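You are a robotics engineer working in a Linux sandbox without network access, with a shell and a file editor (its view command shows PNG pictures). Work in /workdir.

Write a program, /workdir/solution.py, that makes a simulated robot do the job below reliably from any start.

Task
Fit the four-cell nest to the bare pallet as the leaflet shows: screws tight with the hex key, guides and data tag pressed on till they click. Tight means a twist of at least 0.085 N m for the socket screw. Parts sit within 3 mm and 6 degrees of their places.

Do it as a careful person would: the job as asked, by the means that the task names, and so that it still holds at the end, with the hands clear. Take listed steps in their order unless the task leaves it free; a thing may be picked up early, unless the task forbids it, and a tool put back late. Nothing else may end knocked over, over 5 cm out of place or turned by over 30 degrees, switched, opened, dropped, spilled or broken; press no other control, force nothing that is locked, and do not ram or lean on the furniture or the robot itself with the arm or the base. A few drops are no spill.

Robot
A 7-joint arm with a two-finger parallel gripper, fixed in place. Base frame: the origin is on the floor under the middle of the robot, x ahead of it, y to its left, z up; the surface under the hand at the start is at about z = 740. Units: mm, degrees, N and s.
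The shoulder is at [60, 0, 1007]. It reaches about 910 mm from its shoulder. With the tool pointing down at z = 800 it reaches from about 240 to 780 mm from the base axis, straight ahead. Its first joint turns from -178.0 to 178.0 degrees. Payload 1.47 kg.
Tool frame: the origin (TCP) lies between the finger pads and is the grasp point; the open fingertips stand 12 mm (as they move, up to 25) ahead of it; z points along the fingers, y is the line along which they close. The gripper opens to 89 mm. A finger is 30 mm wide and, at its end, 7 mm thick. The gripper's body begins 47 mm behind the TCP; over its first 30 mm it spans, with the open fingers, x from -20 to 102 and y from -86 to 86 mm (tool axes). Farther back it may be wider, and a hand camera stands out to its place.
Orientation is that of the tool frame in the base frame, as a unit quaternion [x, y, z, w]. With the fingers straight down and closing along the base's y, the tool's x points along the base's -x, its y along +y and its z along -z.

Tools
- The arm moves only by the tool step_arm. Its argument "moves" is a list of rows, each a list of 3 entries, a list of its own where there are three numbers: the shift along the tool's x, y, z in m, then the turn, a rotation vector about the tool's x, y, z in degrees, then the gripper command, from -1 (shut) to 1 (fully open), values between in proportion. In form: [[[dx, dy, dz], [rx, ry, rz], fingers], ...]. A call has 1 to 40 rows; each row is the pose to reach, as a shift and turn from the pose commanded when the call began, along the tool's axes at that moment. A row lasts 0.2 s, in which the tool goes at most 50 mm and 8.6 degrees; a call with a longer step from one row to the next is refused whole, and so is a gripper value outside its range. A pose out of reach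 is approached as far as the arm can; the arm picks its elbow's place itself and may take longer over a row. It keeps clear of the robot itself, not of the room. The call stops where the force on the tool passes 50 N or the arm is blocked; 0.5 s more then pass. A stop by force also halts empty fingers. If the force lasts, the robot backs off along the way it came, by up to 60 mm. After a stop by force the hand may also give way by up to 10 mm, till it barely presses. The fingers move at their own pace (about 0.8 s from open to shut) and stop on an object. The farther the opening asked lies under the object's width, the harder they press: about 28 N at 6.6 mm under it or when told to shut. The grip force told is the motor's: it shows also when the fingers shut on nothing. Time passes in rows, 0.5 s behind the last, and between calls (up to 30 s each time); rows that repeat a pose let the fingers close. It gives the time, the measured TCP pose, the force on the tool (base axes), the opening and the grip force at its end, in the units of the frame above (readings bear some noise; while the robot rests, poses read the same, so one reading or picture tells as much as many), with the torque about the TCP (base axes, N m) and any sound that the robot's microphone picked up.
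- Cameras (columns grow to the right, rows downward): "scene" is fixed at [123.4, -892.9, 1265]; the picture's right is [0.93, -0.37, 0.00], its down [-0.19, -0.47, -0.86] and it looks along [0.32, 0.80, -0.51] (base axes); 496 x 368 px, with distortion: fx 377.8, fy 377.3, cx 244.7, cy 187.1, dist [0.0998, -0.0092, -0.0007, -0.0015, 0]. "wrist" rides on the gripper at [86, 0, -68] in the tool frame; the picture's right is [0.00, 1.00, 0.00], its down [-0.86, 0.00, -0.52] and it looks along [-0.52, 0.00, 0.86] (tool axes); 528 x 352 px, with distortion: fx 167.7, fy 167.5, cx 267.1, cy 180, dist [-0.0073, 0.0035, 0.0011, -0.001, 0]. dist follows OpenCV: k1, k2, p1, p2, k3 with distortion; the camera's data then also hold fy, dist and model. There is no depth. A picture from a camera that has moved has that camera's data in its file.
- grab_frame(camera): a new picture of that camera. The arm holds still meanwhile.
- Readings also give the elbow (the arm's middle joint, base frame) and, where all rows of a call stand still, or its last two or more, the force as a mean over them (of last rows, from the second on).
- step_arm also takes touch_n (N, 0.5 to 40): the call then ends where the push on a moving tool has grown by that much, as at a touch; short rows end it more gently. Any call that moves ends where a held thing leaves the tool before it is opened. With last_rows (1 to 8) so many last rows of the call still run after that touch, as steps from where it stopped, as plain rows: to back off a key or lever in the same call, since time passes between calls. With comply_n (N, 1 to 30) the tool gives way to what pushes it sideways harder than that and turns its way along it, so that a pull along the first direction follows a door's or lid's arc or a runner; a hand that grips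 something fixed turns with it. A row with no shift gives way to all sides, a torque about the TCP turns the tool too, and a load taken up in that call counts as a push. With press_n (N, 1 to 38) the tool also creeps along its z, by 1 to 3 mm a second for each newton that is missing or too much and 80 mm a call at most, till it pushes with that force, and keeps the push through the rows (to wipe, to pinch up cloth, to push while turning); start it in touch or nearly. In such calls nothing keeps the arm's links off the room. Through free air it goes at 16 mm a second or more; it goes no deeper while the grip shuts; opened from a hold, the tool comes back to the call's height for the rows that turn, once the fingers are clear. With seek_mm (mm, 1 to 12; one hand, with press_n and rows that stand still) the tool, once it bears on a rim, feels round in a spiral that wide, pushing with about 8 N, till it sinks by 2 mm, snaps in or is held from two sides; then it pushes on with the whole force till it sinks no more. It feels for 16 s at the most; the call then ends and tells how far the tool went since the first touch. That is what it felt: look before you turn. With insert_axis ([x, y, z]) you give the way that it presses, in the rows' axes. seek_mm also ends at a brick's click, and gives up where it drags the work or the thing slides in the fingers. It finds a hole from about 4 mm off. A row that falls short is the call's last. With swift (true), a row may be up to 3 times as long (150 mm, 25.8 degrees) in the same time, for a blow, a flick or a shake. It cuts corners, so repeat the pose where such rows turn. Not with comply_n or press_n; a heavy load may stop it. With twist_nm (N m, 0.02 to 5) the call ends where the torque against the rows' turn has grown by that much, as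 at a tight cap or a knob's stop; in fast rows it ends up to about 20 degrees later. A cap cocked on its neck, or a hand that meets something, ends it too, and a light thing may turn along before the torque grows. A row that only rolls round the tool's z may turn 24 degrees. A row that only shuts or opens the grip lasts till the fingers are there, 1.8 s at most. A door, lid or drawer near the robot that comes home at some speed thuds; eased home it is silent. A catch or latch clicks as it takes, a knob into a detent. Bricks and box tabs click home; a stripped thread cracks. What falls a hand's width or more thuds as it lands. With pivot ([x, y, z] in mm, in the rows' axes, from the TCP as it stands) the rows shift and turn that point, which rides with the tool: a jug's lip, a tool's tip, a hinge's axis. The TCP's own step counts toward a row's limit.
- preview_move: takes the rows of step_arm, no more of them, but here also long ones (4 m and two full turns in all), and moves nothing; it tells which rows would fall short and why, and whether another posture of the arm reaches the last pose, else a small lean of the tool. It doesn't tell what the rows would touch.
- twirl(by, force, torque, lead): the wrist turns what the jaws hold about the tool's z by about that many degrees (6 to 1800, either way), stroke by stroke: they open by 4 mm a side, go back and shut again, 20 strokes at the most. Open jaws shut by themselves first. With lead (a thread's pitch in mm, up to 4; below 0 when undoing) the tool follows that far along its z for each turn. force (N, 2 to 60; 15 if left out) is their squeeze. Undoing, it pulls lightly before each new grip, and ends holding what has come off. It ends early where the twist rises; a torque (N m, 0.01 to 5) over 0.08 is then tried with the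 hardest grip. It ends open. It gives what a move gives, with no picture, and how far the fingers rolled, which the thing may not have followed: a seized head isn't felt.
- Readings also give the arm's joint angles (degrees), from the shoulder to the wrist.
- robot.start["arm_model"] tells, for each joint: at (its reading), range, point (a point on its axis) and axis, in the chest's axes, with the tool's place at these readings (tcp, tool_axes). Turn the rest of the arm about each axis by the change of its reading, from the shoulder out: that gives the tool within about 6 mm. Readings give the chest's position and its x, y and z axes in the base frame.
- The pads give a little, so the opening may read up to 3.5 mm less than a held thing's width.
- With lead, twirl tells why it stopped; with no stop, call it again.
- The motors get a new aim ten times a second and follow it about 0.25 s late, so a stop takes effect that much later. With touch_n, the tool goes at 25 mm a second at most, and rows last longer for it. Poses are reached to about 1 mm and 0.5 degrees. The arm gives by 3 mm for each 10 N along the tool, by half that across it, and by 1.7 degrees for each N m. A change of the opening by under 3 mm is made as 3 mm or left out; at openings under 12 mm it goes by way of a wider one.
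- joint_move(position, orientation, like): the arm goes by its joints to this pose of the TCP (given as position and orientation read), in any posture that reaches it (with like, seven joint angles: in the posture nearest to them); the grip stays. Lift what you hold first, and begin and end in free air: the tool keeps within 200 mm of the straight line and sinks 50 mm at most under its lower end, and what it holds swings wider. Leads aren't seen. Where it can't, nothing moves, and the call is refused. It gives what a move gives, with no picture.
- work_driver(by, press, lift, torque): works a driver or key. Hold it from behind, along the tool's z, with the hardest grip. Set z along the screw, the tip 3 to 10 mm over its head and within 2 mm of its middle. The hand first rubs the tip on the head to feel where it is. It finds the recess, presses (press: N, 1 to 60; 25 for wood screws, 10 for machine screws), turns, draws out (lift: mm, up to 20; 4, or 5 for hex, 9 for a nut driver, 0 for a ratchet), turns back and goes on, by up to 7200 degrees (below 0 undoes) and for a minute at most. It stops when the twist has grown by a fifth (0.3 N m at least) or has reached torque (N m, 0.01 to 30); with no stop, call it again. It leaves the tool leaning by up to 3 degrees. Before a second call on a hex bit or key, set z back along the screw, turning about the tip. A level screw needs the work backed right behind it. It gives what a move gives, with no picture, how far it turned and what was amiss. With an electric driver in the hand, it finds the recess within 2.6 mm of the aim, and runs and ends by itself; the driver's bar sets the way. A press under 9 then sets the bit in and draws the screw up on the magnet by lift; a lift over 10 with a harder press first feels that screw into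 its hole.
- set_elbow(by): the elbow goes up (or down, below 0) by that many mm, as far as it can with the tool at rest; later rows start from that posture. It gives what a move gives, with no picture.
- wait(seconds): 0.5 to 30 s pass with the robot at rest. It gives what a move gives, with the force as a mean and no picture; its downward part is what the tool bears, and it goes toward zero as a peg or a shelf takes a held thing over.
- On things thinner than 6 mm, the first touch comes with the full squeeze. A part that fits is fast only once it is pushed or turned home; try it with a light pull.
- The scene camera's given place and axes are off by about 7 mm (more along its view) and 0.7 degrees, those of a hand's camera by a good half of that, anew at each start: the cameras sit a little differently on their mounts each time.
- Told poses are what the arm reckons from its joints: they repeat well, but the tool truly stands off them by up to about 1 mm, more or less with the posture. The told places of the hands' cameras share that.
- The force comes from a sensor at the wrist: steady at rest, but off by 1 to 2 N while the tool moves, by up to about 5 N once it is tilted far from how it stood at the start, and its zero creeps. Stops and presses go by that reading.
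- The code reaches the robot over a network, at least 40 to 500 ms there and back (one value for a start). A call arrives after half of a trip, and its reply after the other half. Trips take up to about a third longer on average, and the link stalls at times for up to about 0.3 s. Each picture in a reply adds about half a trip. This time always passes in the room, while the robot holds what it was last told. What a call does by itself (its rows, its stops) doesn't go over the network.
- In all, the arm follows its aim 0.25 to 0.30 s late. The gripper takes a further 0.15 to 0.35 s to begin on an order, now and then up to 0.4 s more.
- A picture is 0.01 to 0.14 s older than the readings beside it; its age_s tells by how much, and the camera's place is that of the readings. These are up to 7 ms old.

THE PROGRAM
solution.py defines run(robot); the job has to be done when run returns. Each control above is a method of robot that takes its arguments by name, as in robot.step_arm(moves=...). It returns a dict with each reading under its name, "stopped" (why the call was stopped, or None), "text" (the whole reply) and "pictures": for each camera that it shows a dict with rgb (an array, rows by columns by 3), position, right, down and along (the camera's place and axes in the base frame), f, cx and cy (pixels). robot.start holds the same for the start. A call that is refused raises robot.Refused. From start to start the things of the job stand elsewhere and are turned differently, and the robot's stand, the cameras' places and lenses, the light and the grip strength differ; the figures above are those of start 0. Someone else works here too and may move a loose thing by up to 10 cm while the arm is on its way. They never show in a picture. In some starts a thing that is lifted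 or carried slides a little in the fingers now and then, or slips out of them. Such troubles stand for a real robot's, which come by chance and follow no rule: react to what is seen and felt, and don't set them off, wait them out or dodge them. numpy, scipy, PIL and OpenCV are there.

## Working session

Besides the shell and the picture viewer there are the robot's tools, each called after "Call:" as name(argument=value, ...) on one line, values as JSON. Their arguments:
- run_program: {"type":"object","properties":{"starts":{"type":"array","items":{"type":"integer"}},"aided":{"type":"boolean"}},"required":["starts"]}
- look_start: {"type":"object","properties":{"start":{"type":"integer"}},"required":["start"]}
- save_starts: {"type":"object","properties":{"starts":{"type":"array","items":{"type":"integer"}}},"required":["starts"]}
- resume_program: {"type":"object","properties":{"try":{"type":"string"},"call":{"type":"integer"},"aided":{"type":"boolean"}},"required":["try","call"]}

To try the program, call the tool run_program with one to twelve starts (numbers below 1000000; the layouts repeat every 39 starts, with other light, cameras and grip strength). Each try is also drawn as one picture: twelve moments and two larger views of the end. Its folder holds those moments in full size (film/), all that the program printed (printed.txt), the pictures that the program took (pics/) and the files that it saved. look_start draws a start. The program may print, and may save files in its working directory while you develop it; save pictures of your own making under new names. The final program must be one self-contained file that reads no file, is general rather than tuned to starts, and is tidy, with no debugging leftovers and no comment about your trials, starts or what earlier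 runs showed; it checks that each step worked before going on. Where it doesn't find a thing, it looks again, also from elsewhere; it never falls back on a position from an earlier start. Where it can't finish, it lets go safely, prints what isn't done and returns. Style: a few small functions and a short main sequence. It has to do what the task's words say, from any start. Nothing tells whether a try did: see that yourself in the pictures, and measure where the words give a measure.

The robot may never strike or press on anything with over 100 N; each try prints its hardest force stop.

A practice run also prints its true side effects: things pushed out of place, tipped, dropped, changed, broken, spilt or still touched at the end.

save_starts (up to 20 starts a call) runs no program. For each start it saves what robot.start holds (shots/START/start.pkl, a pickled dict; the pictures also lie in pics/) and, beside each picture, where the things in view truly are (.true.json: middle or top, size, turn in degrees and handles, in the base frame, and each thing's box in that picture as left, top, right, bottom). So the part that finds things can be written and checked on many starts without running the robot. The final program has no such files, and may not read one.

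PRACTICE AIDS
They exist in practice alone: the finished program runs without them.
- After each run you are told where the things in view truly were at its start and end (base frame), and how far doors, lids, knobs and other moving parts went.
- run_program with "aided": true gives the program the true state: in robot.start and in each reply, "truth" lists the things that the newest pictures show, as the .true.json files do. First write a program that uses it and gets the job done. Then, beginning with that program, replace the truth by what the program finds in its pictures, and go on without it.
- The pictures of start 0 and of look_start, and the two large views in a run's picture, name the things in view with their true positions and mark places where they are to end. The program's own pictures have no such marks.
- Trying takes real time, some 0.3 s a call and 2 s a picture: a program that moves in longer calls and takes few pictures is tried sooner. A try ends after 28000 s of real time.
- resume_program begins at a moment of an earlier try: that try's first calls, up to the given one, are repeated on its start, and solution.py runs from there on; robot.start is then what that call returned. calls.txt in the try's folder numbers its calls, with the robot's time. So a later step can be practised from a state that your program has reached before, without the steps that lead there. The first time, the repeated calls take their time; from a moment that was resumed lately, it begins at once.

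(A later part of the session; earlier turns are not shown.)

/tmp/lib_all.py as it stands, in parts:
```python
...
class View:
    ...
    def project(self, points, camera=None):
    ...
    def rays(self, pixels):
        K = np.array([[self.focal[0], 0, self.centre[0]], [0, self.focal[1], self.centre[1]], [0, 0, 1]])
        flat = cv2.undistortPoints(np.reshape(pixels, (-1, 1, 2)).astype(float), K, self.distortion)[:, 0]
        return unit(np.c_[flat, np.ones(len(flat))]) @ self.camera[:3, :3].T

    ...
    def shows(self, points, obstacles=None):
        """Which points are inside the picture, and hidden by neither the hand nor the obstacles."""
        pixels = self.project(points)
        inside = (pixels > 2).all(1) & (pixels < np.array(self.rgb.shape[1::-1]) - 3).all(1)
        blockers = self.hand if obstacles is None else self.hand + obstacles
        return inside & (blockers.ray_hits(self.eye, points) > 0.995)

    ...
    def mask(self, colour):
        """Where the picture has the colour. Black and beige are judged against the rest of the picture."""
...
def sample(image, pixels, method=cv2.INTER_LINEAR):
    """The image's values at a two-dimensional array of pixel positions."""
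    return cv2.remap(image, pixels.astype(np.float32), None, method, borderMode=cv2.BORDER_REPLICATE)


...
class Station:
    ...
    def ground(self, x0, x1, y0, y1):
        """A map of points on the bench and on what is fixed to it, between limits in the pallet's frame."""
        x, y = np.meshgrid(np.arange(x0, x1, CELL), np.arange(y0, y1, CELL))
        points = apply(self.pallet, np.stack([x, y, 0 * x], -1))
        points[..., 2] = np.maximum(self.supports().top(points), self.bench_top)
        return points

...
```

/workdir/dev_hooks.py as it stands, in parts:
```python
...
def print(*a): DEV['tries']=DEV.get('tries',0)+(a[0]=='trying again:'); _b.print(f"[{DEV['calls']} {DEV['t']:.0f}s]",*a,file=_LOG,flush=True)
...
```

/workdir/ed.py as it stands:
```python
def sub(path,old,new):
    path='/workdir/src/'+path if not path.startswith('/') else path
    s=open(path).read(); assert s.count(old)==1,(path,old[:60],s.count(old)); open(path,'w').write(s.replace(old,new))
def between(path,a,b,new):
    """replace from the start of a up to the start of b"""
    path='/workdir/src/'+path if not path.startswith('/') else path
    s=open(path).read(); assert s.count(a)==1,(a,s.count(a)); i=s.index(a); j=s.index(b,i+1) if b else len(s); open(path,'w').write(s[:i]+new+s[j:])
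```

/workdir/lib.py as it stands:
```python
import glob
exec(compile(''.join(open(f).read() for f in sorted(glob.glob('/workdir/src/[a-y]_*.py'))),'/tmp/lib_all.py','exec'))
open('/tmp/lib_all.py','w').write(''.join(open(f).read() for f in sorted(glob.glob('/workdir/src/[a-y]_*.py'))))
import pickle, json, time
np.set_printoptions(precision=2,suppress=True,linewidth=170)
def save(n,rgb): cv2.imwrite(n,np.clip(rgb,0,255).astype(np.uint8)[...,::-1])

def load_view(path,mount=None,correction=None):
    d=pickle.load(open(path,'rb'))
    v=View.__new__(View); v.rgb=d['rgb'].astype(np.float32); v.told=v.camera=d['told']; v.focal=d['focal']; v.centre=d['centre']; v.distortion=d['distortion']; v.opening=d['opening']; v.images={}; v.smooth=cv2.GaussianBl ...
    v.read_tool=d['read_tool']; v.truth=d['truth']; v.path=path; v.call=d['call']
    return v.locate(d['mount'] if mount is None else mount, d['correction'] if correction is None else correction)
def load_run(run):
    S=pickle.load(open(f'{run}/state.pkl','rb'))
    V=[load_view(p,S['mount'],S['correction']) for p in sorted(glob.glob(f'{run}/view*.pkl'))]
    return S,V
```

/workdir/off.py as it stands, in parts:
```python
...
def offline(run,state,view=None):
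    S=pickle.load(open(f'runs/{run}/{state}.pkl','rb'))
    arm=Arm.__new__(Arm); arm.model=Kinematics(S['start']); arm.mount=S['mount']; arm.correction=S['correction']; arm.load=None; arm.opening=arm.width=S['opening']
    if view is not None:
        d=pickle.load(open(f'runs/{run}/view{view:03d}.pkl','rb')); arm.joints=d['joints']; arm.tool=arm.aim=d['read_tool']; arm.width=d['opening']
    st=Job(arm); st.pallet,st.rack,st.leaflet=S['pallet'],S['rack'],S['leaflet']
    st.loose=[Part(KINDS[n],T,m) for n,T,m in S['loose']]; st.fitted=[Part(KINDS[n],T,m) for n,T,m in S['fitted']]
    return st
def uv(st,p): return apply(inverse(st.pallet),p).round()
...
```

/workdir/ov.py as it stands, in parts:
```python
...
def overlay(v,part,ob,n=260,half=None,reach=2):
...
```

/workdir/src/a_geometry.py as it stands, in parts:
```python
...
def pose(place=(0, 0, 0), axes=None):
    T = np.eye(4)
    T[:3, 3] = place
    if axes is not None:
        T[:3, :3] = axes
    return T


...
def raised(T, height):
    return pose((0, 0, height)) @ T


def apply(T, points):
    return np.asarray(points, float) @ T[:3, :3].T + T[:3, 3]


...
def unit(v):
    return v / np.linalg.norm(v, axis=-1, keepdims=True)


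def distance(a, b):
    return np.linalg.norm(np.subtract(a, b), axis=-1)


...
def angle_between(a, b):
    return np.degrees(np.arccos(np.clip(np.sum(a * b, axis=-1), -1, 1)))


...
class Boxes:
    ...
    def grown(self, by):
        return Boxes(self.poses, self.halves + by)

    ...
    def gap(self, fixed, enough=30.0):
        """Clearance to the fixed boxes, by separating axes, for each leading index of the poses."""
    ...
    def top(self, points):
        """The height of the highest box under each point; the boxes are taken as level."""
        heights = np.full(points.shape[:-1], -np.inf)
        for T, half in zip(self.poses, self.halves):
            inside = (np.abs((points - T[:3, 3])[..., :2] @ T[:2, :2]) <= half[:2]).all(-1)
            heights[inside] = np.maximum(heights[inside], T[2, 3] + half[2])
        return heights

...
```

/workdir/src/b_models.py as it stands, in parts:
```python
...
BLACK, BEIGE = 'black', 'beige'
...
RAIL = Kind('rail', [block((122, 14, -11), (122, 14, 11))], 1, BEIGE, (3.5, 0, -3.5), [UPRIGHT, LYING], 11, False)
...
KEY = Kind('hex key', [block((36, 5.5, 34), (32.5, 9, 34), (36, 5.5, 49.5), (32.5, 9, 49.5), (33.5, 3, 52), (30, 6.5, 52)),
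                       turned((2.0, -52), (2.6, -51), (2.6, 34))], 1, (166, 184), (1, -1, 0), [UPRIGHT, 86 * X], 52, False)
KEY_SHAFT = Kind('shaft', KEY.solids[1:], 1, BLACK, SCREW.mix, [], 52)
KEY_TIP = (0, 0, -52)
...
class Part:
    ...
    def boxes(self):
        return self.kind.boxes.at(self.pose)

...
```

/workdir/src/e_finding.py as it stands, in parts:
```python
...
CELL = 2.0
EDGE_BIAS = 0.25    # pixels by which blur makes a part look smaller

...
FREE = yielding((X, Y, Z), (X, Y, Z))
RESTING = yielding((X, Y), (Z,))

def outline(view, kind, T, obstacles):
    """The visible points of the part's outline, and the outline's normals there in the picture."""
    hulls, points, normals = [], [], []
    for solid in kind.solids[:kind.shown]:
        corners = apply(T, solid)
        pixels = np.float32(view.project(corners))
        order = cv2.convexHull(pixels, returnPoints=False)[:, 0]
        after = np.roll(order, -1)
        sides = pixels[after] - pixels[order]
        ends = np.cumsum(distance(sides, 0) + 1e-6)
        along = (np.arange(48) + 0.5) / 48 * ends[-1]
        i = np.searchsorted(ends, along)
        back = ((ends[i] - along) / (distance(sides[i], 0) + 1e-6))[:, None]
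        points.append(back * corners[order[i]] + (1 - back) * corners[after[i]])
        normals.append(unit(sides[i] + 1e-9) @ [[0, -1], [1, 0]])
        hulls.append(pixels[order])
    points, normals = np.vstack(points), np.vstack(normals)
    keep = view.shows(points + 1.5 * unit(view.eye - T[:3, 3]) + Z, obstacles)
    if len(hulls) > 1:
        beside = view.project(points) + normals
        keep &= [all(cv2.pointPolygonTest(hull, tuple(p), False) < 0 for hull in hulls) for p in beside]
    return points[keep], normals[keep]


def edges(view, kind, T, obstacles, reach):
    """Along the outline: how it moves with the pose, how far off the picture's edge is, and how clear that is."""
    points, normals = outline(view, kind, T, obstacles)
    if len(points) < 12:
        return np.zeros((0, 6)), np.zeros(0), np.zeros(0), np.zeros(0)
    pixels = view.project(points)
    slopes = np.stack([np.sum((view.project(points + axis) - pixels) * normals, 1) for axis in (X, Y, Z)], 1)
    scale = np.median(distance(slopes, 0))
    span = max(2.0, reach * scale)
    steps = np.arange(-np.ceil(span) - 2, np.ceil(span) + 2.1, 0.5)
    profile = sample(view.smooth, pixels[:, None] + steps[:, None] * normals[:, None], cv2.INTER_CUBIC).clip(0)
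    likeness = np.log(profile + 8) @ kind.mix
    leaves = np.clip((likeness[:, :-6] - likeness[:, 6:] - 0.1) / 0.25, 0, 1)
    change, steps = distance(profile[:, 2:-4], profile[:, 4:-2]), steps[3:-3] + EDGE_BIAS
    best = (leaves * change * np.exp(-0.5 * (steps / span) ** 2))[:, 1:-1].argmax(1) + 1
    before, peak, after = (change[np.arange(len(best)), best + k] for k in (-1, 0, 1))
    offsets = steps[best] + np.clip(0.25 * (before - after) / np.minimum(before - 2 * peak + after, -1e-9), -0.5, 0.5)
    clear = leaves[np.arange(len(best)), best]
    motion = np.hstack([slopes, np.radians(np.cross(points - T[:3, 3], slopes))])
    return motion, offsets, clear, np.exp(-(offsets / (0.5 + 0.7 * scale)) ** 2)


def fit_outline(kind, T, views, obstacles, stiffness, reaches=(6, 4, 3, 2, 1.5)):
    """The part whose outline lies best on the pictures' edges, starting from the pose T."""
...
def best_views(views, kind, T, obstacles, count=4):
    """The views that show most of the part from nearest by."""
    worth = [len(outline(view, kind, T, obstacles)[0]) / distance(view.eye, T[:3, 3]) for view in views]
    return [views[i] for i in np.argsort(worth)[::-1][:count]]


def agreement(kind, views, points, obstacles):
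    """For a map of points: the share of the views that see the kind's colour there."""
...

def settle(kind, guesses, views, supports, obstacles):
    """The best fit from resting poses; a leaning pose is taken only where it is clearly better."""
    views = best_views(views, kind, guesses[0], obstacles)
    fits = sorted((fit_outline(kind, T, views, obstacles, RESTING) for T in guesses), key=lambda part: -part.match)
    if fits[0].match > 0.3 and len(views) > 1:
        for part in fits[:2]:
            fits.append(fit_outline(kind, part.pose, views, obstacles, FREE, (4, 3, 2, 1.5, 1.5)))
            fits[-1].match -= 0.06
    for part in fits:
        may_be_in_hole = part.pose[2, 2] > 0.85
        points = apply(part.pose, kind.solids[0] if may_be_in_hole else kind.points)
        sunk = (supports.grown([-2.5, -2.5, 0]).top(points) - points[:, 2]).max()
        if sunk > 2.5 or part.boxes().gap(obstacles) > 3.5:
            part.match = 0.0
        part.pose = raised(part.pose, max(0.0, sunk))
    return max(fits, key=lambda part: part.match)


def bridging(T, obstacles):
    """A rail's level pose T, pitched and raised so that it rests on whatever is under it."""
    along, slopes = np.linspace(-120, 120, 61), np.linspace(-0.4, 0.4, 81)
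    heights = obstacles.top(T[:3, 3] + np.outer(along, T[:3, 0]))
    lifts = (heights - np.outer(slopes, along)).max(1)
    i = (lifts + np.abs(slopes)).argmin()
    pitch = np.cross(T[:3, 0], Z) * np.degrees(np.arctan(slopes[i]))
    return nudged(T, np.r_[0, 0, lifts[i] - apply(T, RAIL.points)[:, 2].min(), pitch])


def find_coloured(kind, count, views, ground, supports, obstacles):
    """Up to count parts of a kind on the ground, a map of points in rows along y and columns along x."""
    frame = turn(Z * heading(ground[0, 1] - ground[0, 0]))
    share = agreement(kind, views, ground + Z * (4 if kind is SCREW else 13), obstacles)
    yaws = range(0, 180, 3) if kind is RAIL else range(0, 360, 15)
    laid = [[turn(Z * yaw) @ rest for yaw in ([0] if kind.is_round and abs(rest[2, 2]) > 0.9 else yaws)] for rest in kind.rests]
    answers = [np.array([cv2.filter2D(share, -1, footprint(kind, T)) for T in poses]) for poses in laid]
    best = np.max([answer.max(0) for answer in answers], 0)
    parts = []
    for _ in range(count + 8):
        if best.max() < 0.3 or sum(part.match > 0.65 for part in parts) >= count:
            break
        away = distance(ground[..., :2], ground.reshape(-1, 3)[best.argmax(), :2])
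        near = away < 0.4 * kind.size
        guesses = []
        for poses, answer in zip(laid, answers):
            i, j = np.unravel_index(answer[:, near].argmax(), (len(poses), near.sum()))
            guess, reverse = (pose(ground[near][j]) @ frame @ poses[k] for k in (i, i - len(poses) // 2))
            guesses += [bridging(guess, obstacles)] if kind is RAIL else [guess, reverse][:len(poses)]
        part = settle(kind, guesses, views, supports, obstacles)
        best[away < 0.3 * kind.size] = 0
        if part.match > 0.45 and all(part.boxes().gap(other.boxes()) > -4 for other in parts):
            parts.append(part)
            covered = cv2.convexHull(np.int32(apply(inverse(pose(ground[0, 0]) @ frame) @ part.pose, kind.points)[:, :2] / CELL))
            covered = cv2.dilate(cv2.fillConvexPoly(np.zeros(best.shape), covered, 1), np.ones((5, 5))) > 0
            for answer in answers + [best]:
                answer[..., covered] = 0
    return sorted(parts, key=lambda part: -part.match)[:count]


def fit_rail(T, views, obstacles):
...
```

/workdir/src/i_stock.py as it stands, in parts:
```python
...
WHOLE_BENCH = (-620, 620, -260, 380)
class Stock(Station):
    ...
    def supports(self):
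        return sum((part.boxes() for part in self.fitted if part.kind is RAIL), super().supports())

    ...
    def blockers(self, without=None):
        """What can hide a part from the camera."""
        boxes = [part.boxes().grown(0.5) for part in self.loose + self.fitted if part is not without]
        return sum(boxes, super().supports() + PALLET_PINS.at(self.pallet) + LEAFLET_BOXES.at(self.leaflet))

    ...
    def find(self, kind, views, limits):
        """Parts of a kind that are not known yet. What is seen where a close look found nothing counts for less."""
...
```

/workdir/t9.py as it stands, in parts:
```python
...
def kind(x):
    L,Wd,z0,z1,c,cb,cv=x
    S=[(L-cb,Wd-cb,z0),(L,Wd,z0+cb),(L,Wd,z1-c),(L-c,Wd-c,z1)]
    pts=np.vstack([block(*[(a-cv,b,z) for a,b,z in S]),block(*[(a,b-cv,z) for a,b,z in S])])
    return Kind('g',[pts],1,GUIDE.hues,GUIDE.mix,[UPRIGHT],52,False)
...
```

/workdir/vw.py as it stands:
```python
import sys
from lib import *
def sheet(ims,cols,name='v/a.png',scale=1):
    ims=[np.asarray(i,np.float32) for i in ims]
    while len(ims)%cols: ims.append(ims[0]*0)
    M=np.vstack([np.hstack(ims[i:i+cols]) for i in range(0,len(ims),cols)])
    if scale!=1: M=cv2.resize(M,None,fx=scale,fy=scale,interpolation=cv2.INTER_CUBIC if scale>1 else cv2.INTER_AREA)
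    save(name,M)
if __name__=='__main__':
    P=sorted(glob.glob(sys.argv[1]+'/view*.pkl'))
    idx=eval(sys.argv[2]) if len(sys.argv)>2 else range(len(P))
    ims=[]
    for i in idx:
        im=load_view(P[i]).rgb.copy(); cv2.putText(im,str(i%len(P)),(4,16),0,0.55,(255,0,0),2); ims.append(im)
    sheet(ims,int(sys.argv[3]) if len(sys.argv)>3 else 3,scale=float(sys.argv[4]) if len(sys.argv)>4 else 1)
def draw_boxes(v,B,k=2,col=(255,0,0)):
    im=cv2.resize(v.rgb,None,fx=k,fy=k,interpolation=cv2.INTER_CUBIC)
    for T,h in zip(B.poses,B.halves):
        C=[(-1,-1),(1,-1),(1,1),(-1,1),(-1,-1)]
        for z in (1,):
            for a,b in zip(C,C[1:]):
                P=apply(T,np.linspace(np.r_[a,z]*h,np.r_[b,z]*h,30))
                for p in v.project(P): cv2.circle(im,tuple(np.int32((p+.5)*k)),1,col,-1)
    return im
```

```bash
cd /workdir && cp -r src src_031 && cat > e1.py <<'E'
from ed import *
A,B,E,F,H,I,J,K='a_geometry.py','b_models.py','e_finding.py','f_arm.py','h_planning.py','i_stock.py','j_handling.py','k_job.py'
sub(A,'''def apply(T, points):''','''def backed(tool, length):
    """The tool pose moved as nearly upwards as the fingers can slide along what is between them."""
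    across = tool[..., :3, 1]
    moved = tool.copy()
    moved[..., :3, 3] += length * unit(Z - across * across[..., 2:])
    return moved


def apply(T, points):''')
# ---- finding
sub(E,'''def outline(view, kind, T, obstacles):''','''def outline(view, kind, T, obstacles, count=48):''')
sub(E,"(np.arange(48) + 0.5) / 48 * ends[-1]","(np.arange(count) + 0.5) / count * ends[-1]")
sub(E,'''    points, normals = outline(view, kind, T, obstacles)
    if len(points) < 12:''','''    points, normals = outline(view, kind, T, obstacles)
    if kind is KEY_SHAFT and len(points) < 16:
        points, normals = outline(view, kind, T, obstacles, 200)
    if len(points) < 12:''')
between(E,"def settle(","def bridging",'''def grounded(part, supports, obstacles):
    """The part, without any match where it would hang in the air or be sunk into its support."""
    may_be_in_hole = part.pose[2, 2] > 0.85
    points = apply(part.pose, part.kind.solids[0] if may_be_in_hole else part.kind.points)
    sunk = (supports.grown([-2.5, -2.5, 0]).top(points) - points[:, 2]).max()
    possible = sunk < 2.5 and part.boxes().gap(obstacles) < 3.5
    return Part(part.kind, raised(part.pose, max(0.0, sunk)), part.match * possible)


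def settle(kind, guesses, views, supports, obstacles):
    """The best fit from resting poses; a leaning pose is taken only where it is clearly better."""
    views = best_views(views, kind, guesses[0], obstacles)
    fits = sorted((fit_outline(kind, T, views, obstacles, RESTING) for T in guesses), key=lambda part: -part.match)
    if fits[0].match > 0.3 and len(views) > 1:
        for part in fits[:2]:
            fits.append(fit_outline(kind, part.pose, views, obstacles, FREE, (4, 3, 2, 1.5, 1.5)))
            fits[-1].match -= 0.06
    return max((grounded(part, supports, obstacles) for part in fits), key=lambda part: part.match)


''')
sub(E,"def find_coloured(kind, count, views, ground, supports, obstacles):\n    \"\"\"Up to count parts of a kind on the ground,","def find_resting(kind, count, views, ground, supports, obstacles):\n    \"\"\"Parts of a kind that rest on the ground,")
sub(E,'''    return sorted(parts, key=lambda part: -part.match)[:count]

''','''    return parts


def sightings(kind, views):
    """Places where lines of sight to patches of the kind's colour meet."""
    lines, places = [], [np.zeros((0, 3))]
    for view in views:
        _, _, stats, middles = cv2.connectedComponentsWithStats(np.uint8(view.mask(kind.colour)))
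        lines.append((view.eye, view.rays(middles[stats[:, 4] > 30])))
    for (eye, ours), (other_eye, theirs) in itertools.combinations(lines, 2):
        normals = np.cross(ours[:, None], theirs)
        spread = distance(normals, 0) + 1e-9
        along = np.sum(np.cross(other_eye - eye, theirs) * normals, -1) / spread ** 2
        meet = (np.abs(normals @ (other_eye - eye)) < 6 * spread) & (spread > 0.2) & (np.abs(along - 250) < 200)
        places.append((eye + along[..., None] * ours[:, None])[meet])
    return np.vstack(places)


def attitudes(kind, place, views, obstacles):
    """Poses at any angle that cover the patches of colour round a place, the best first, and the share covered."""
    coloured = np.vstack(kind.solids[:kind.shown])
    middle = coloured.mean(0)
    probes = [(kind.colour, 0.75 * (coloured[::len(coloured) // 40 + 1] - middle))]
    if kind is KEY:
        probes.append((BLACK, np.linspace(KEY_TIP, 25 * Z, 12) - middle))
    cover = 0
    for colour, points in probes:
        points = place + points @ TUMBLES.transpose(0, 2, 1)
        cover += np.mean([sample(cv2.blur(view.mask(colour), (3, 3)), view.project(points)) for view in views], (0, 2))
    best = cover.argsort()[::-1][:60]
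    return [pose(place, R) @ pose(-middle) for R in TUMBLES[best]], cover.max() / len(probes)


def find_leaning(kind, known, views, ground, supports, obstacles):
    """Parts of a kind that lie at any angle, away from the known ones."""
    places = sightings(kind, views)
    places = places[[distance(ground[::8, ::8], place).min() < 100 for place in places]]
    places = places[np.abs(places[:, 2] - supports.top(places) - 45) < 50]
    places = places[agreement(kind, views, places[None], obstacles)[0] > 0.6] if len(places) else places
    found, parts = [], []
    for place in places:
        if all(distance(place, other) > 5 for other in [part.place for part in known] + [other for other, *_ in found]):
            near = [view for view in sorted(views, key=lambda view: distance(view.eye, place))
                    if view.shows(place[None] + 3 * Z, obstacles)[0]][:3]
            if len(near) > 1 and len(found) < 40:
                found.append((place, near, *attitudes(kind, place, near, obstacles)))
    for _, near, poses, cover in sorted(found, key=lambda entry: -entry[3])[:4]:
        guesses = []
        for T in poses if cover > 0.55 else []:
            if all(angle_between(T[:3, 2], other[:3, 2]) > 25 for other in guesses):
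                guesses.append(T)
        fits = [fit_outline(kind, T, near, obstacles, FREE, (8, 6, 4, 3, 2, 1.5)) for T in guesses[:5]]
        parts += [grounded(Part(kind, part.pose, part.match - 0.1), supports, obstacles) for part in fits]
    return parts


def find_coloured(kind, count, views, ground, supports, obstacles):
    """The count best parts of a kind, at most."""
    parts = find_resting(kind, count, views, ground, supports, obstacles)
    sure = [part for part in parts if part.match > 0.7]
    if len(sure) < count and kind is not RAIL:
        parts += find_leaning(kind, sure, views, ground, supports, obstacles)
    best = []
    for part in sorted(parts, key=lambda part: -part.match):
        if part.match > 0.45 and all(part.boxes().gap(other.boxes()) > -4 for other in best):
            best.append(part)
    return best[:count]

''')
sub(E,"EDGE_BIAS = 0.25 ","TUMBLES = Rotation.random(3000, random_state=0).as_matrix()\nEDGE_BIAS = 0.25 ")
E
python3 e1.py && cat > t8.py <<'E'
from off import *
from ov import overlay
ims=[]
for run,state,I in (('031_start7','state297',(72,73,74)),('031_start6','state458',(97,98)),('031_start6','state458',(99,100,101)),('031_start7','state297',range(78,84))):
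    st=offline(run,state); st.loose=[p for p in st.loose if p.kind is not KEY]; V=[view(run,i) for i in I]
    t=time.time(); R=st.find(KEY,V,WHOLE_BENCH); print([(round(p.match,2),uv(st,p.place),angle_between(p.pose[:3,2],Z).round(),np.degrees(np.arcsin(p.pose[2,:2])).round()) for p in R],time.time()-t)
    if R: ims+=[overlay(v,R[0],st.blockers(),300,60) for v in best_views(V,KEY,R[0].pose,st.blockers(),2)]
sheet(ims,4)
E
python3 t8.py
```

```text
[(np.float64(0.76), array([226.,  81.,   7.]), np.float64(47.0), array([47.,  0.]))] 2.3039193153381348
[(np.float64(0.77), array([430., -81.,  -6.]), np.float64(65.0), array([-65.,  -0.]))] 1.5698394775390625
[] 2.263096809387207
[(np.float64(0.61), array([226.,  81.,   7.]), np.float64(48.0), array([-48.,   0.]))] 2.8891866207122803
```

```bash
cd /workdir && python3 vw.py runs/031_start6 "[99,100,101]" 3 1
```

```text
(no output)
```

View /workdir/v/a.png

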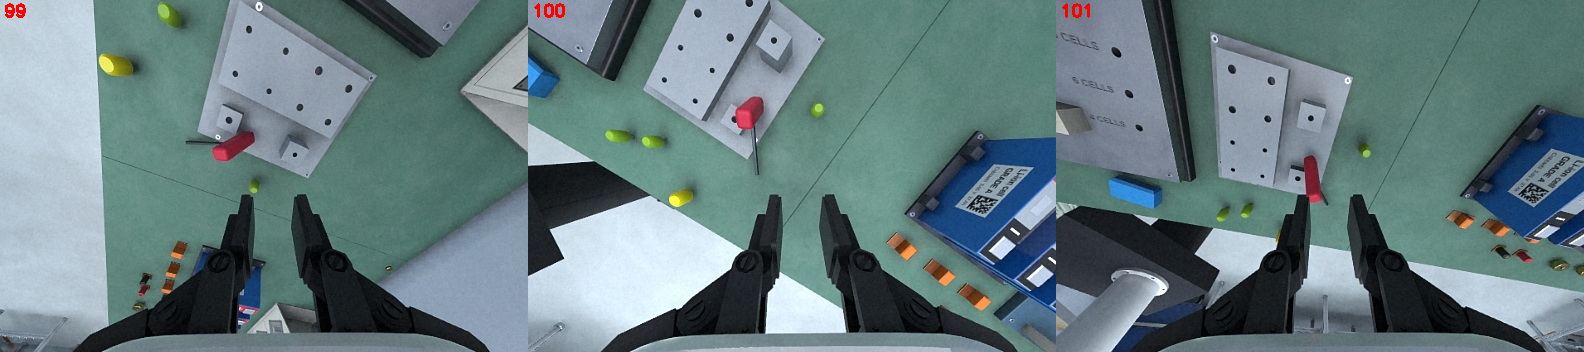

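```bash
cd /workdir && wc -l src/*.py && cat t8.py && cat off.py
```

```text
  166 src/a_geometry.py
  134 src/b_models.py
   64 src/c_kinematics.py
  160 src/d_camera.py
  288 src/e_finding.py
  177 src/f_arm.py
  180 src/g_station.py
  214 src/h_planning.py
  143 src/i_stock.py
  159 src/j_handling.py
  281 src/k_job.py
   24 src/z_main.py
 1990 total
from off import *
from ov import overlay
ims=[]
for run,state,I in (('031_start7','state297',(72,73,74)),('031_start6','state458',(97,98)),('031_start6','state458',(99,100,101)),('031_start7','state297',range(78,84))):
    st=offline(run,state); st.loose=[p for p in st.loose if p.kind is not KEY]; V=[view(run,i) for i in I]
    t=time.time(); R=st.find(KEY,V,WHOLE_BENCH); print([(round(p.match,2),uv(st,p.place),angle_between(p.pose[:3,2],Z).round(),np.degrees(np.arcsin(p.pose[2,:2])).round()) for p in R],time.time()-t)
    if R: ims+=[overlay(v,R[0],st.blockers(),300,60) for v in best_views(V,KEY,R[0].pose,st.blockers(),2)]
sheet(ims,4)
# offline job from a saved state
from vw import *
KINDS={k.name:k for k in COUNTS}
def offline(run,state,view=None):
    S=pickle.load(open(f'runs/{run}/{state}.pkl','rb'))
    arm=Arm.__new__(Arm); arm.model=Kinematics(S['start']); arm.mount=S['mount']; arm.correction=S['correction']; arm.load=None; arm.opening=arm.width=S['opening']
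    if view is not None:
        d=pickle.load(open(f'runs/{run}/view{view:03d}.pkl','rb')); arm.joints=d['joints']; arm.tool=arm.aim=d['read_tool']; arm.width=d['opening']
    st=Job(arm); st.pallet,st.rack,st.leaflet=S['pallet'],S['rack'],S['leaflet']
    st.loose=[Part(KINDS[n],T,m) for n,T,m in S['loose']]; st.fitted=[Part(KINDS[n],T,m) for n,T,m in S['fitted']]
    return st
def uv(st,p): return apply(inverse(st.pallet),p).round()
def tl(T): return round(np.degrees(np.arctan2(-T[2,0],-T[2,2])))
def view(run,i): return load_view(f'runs/{run}/view{i:03d}.pkl')
```

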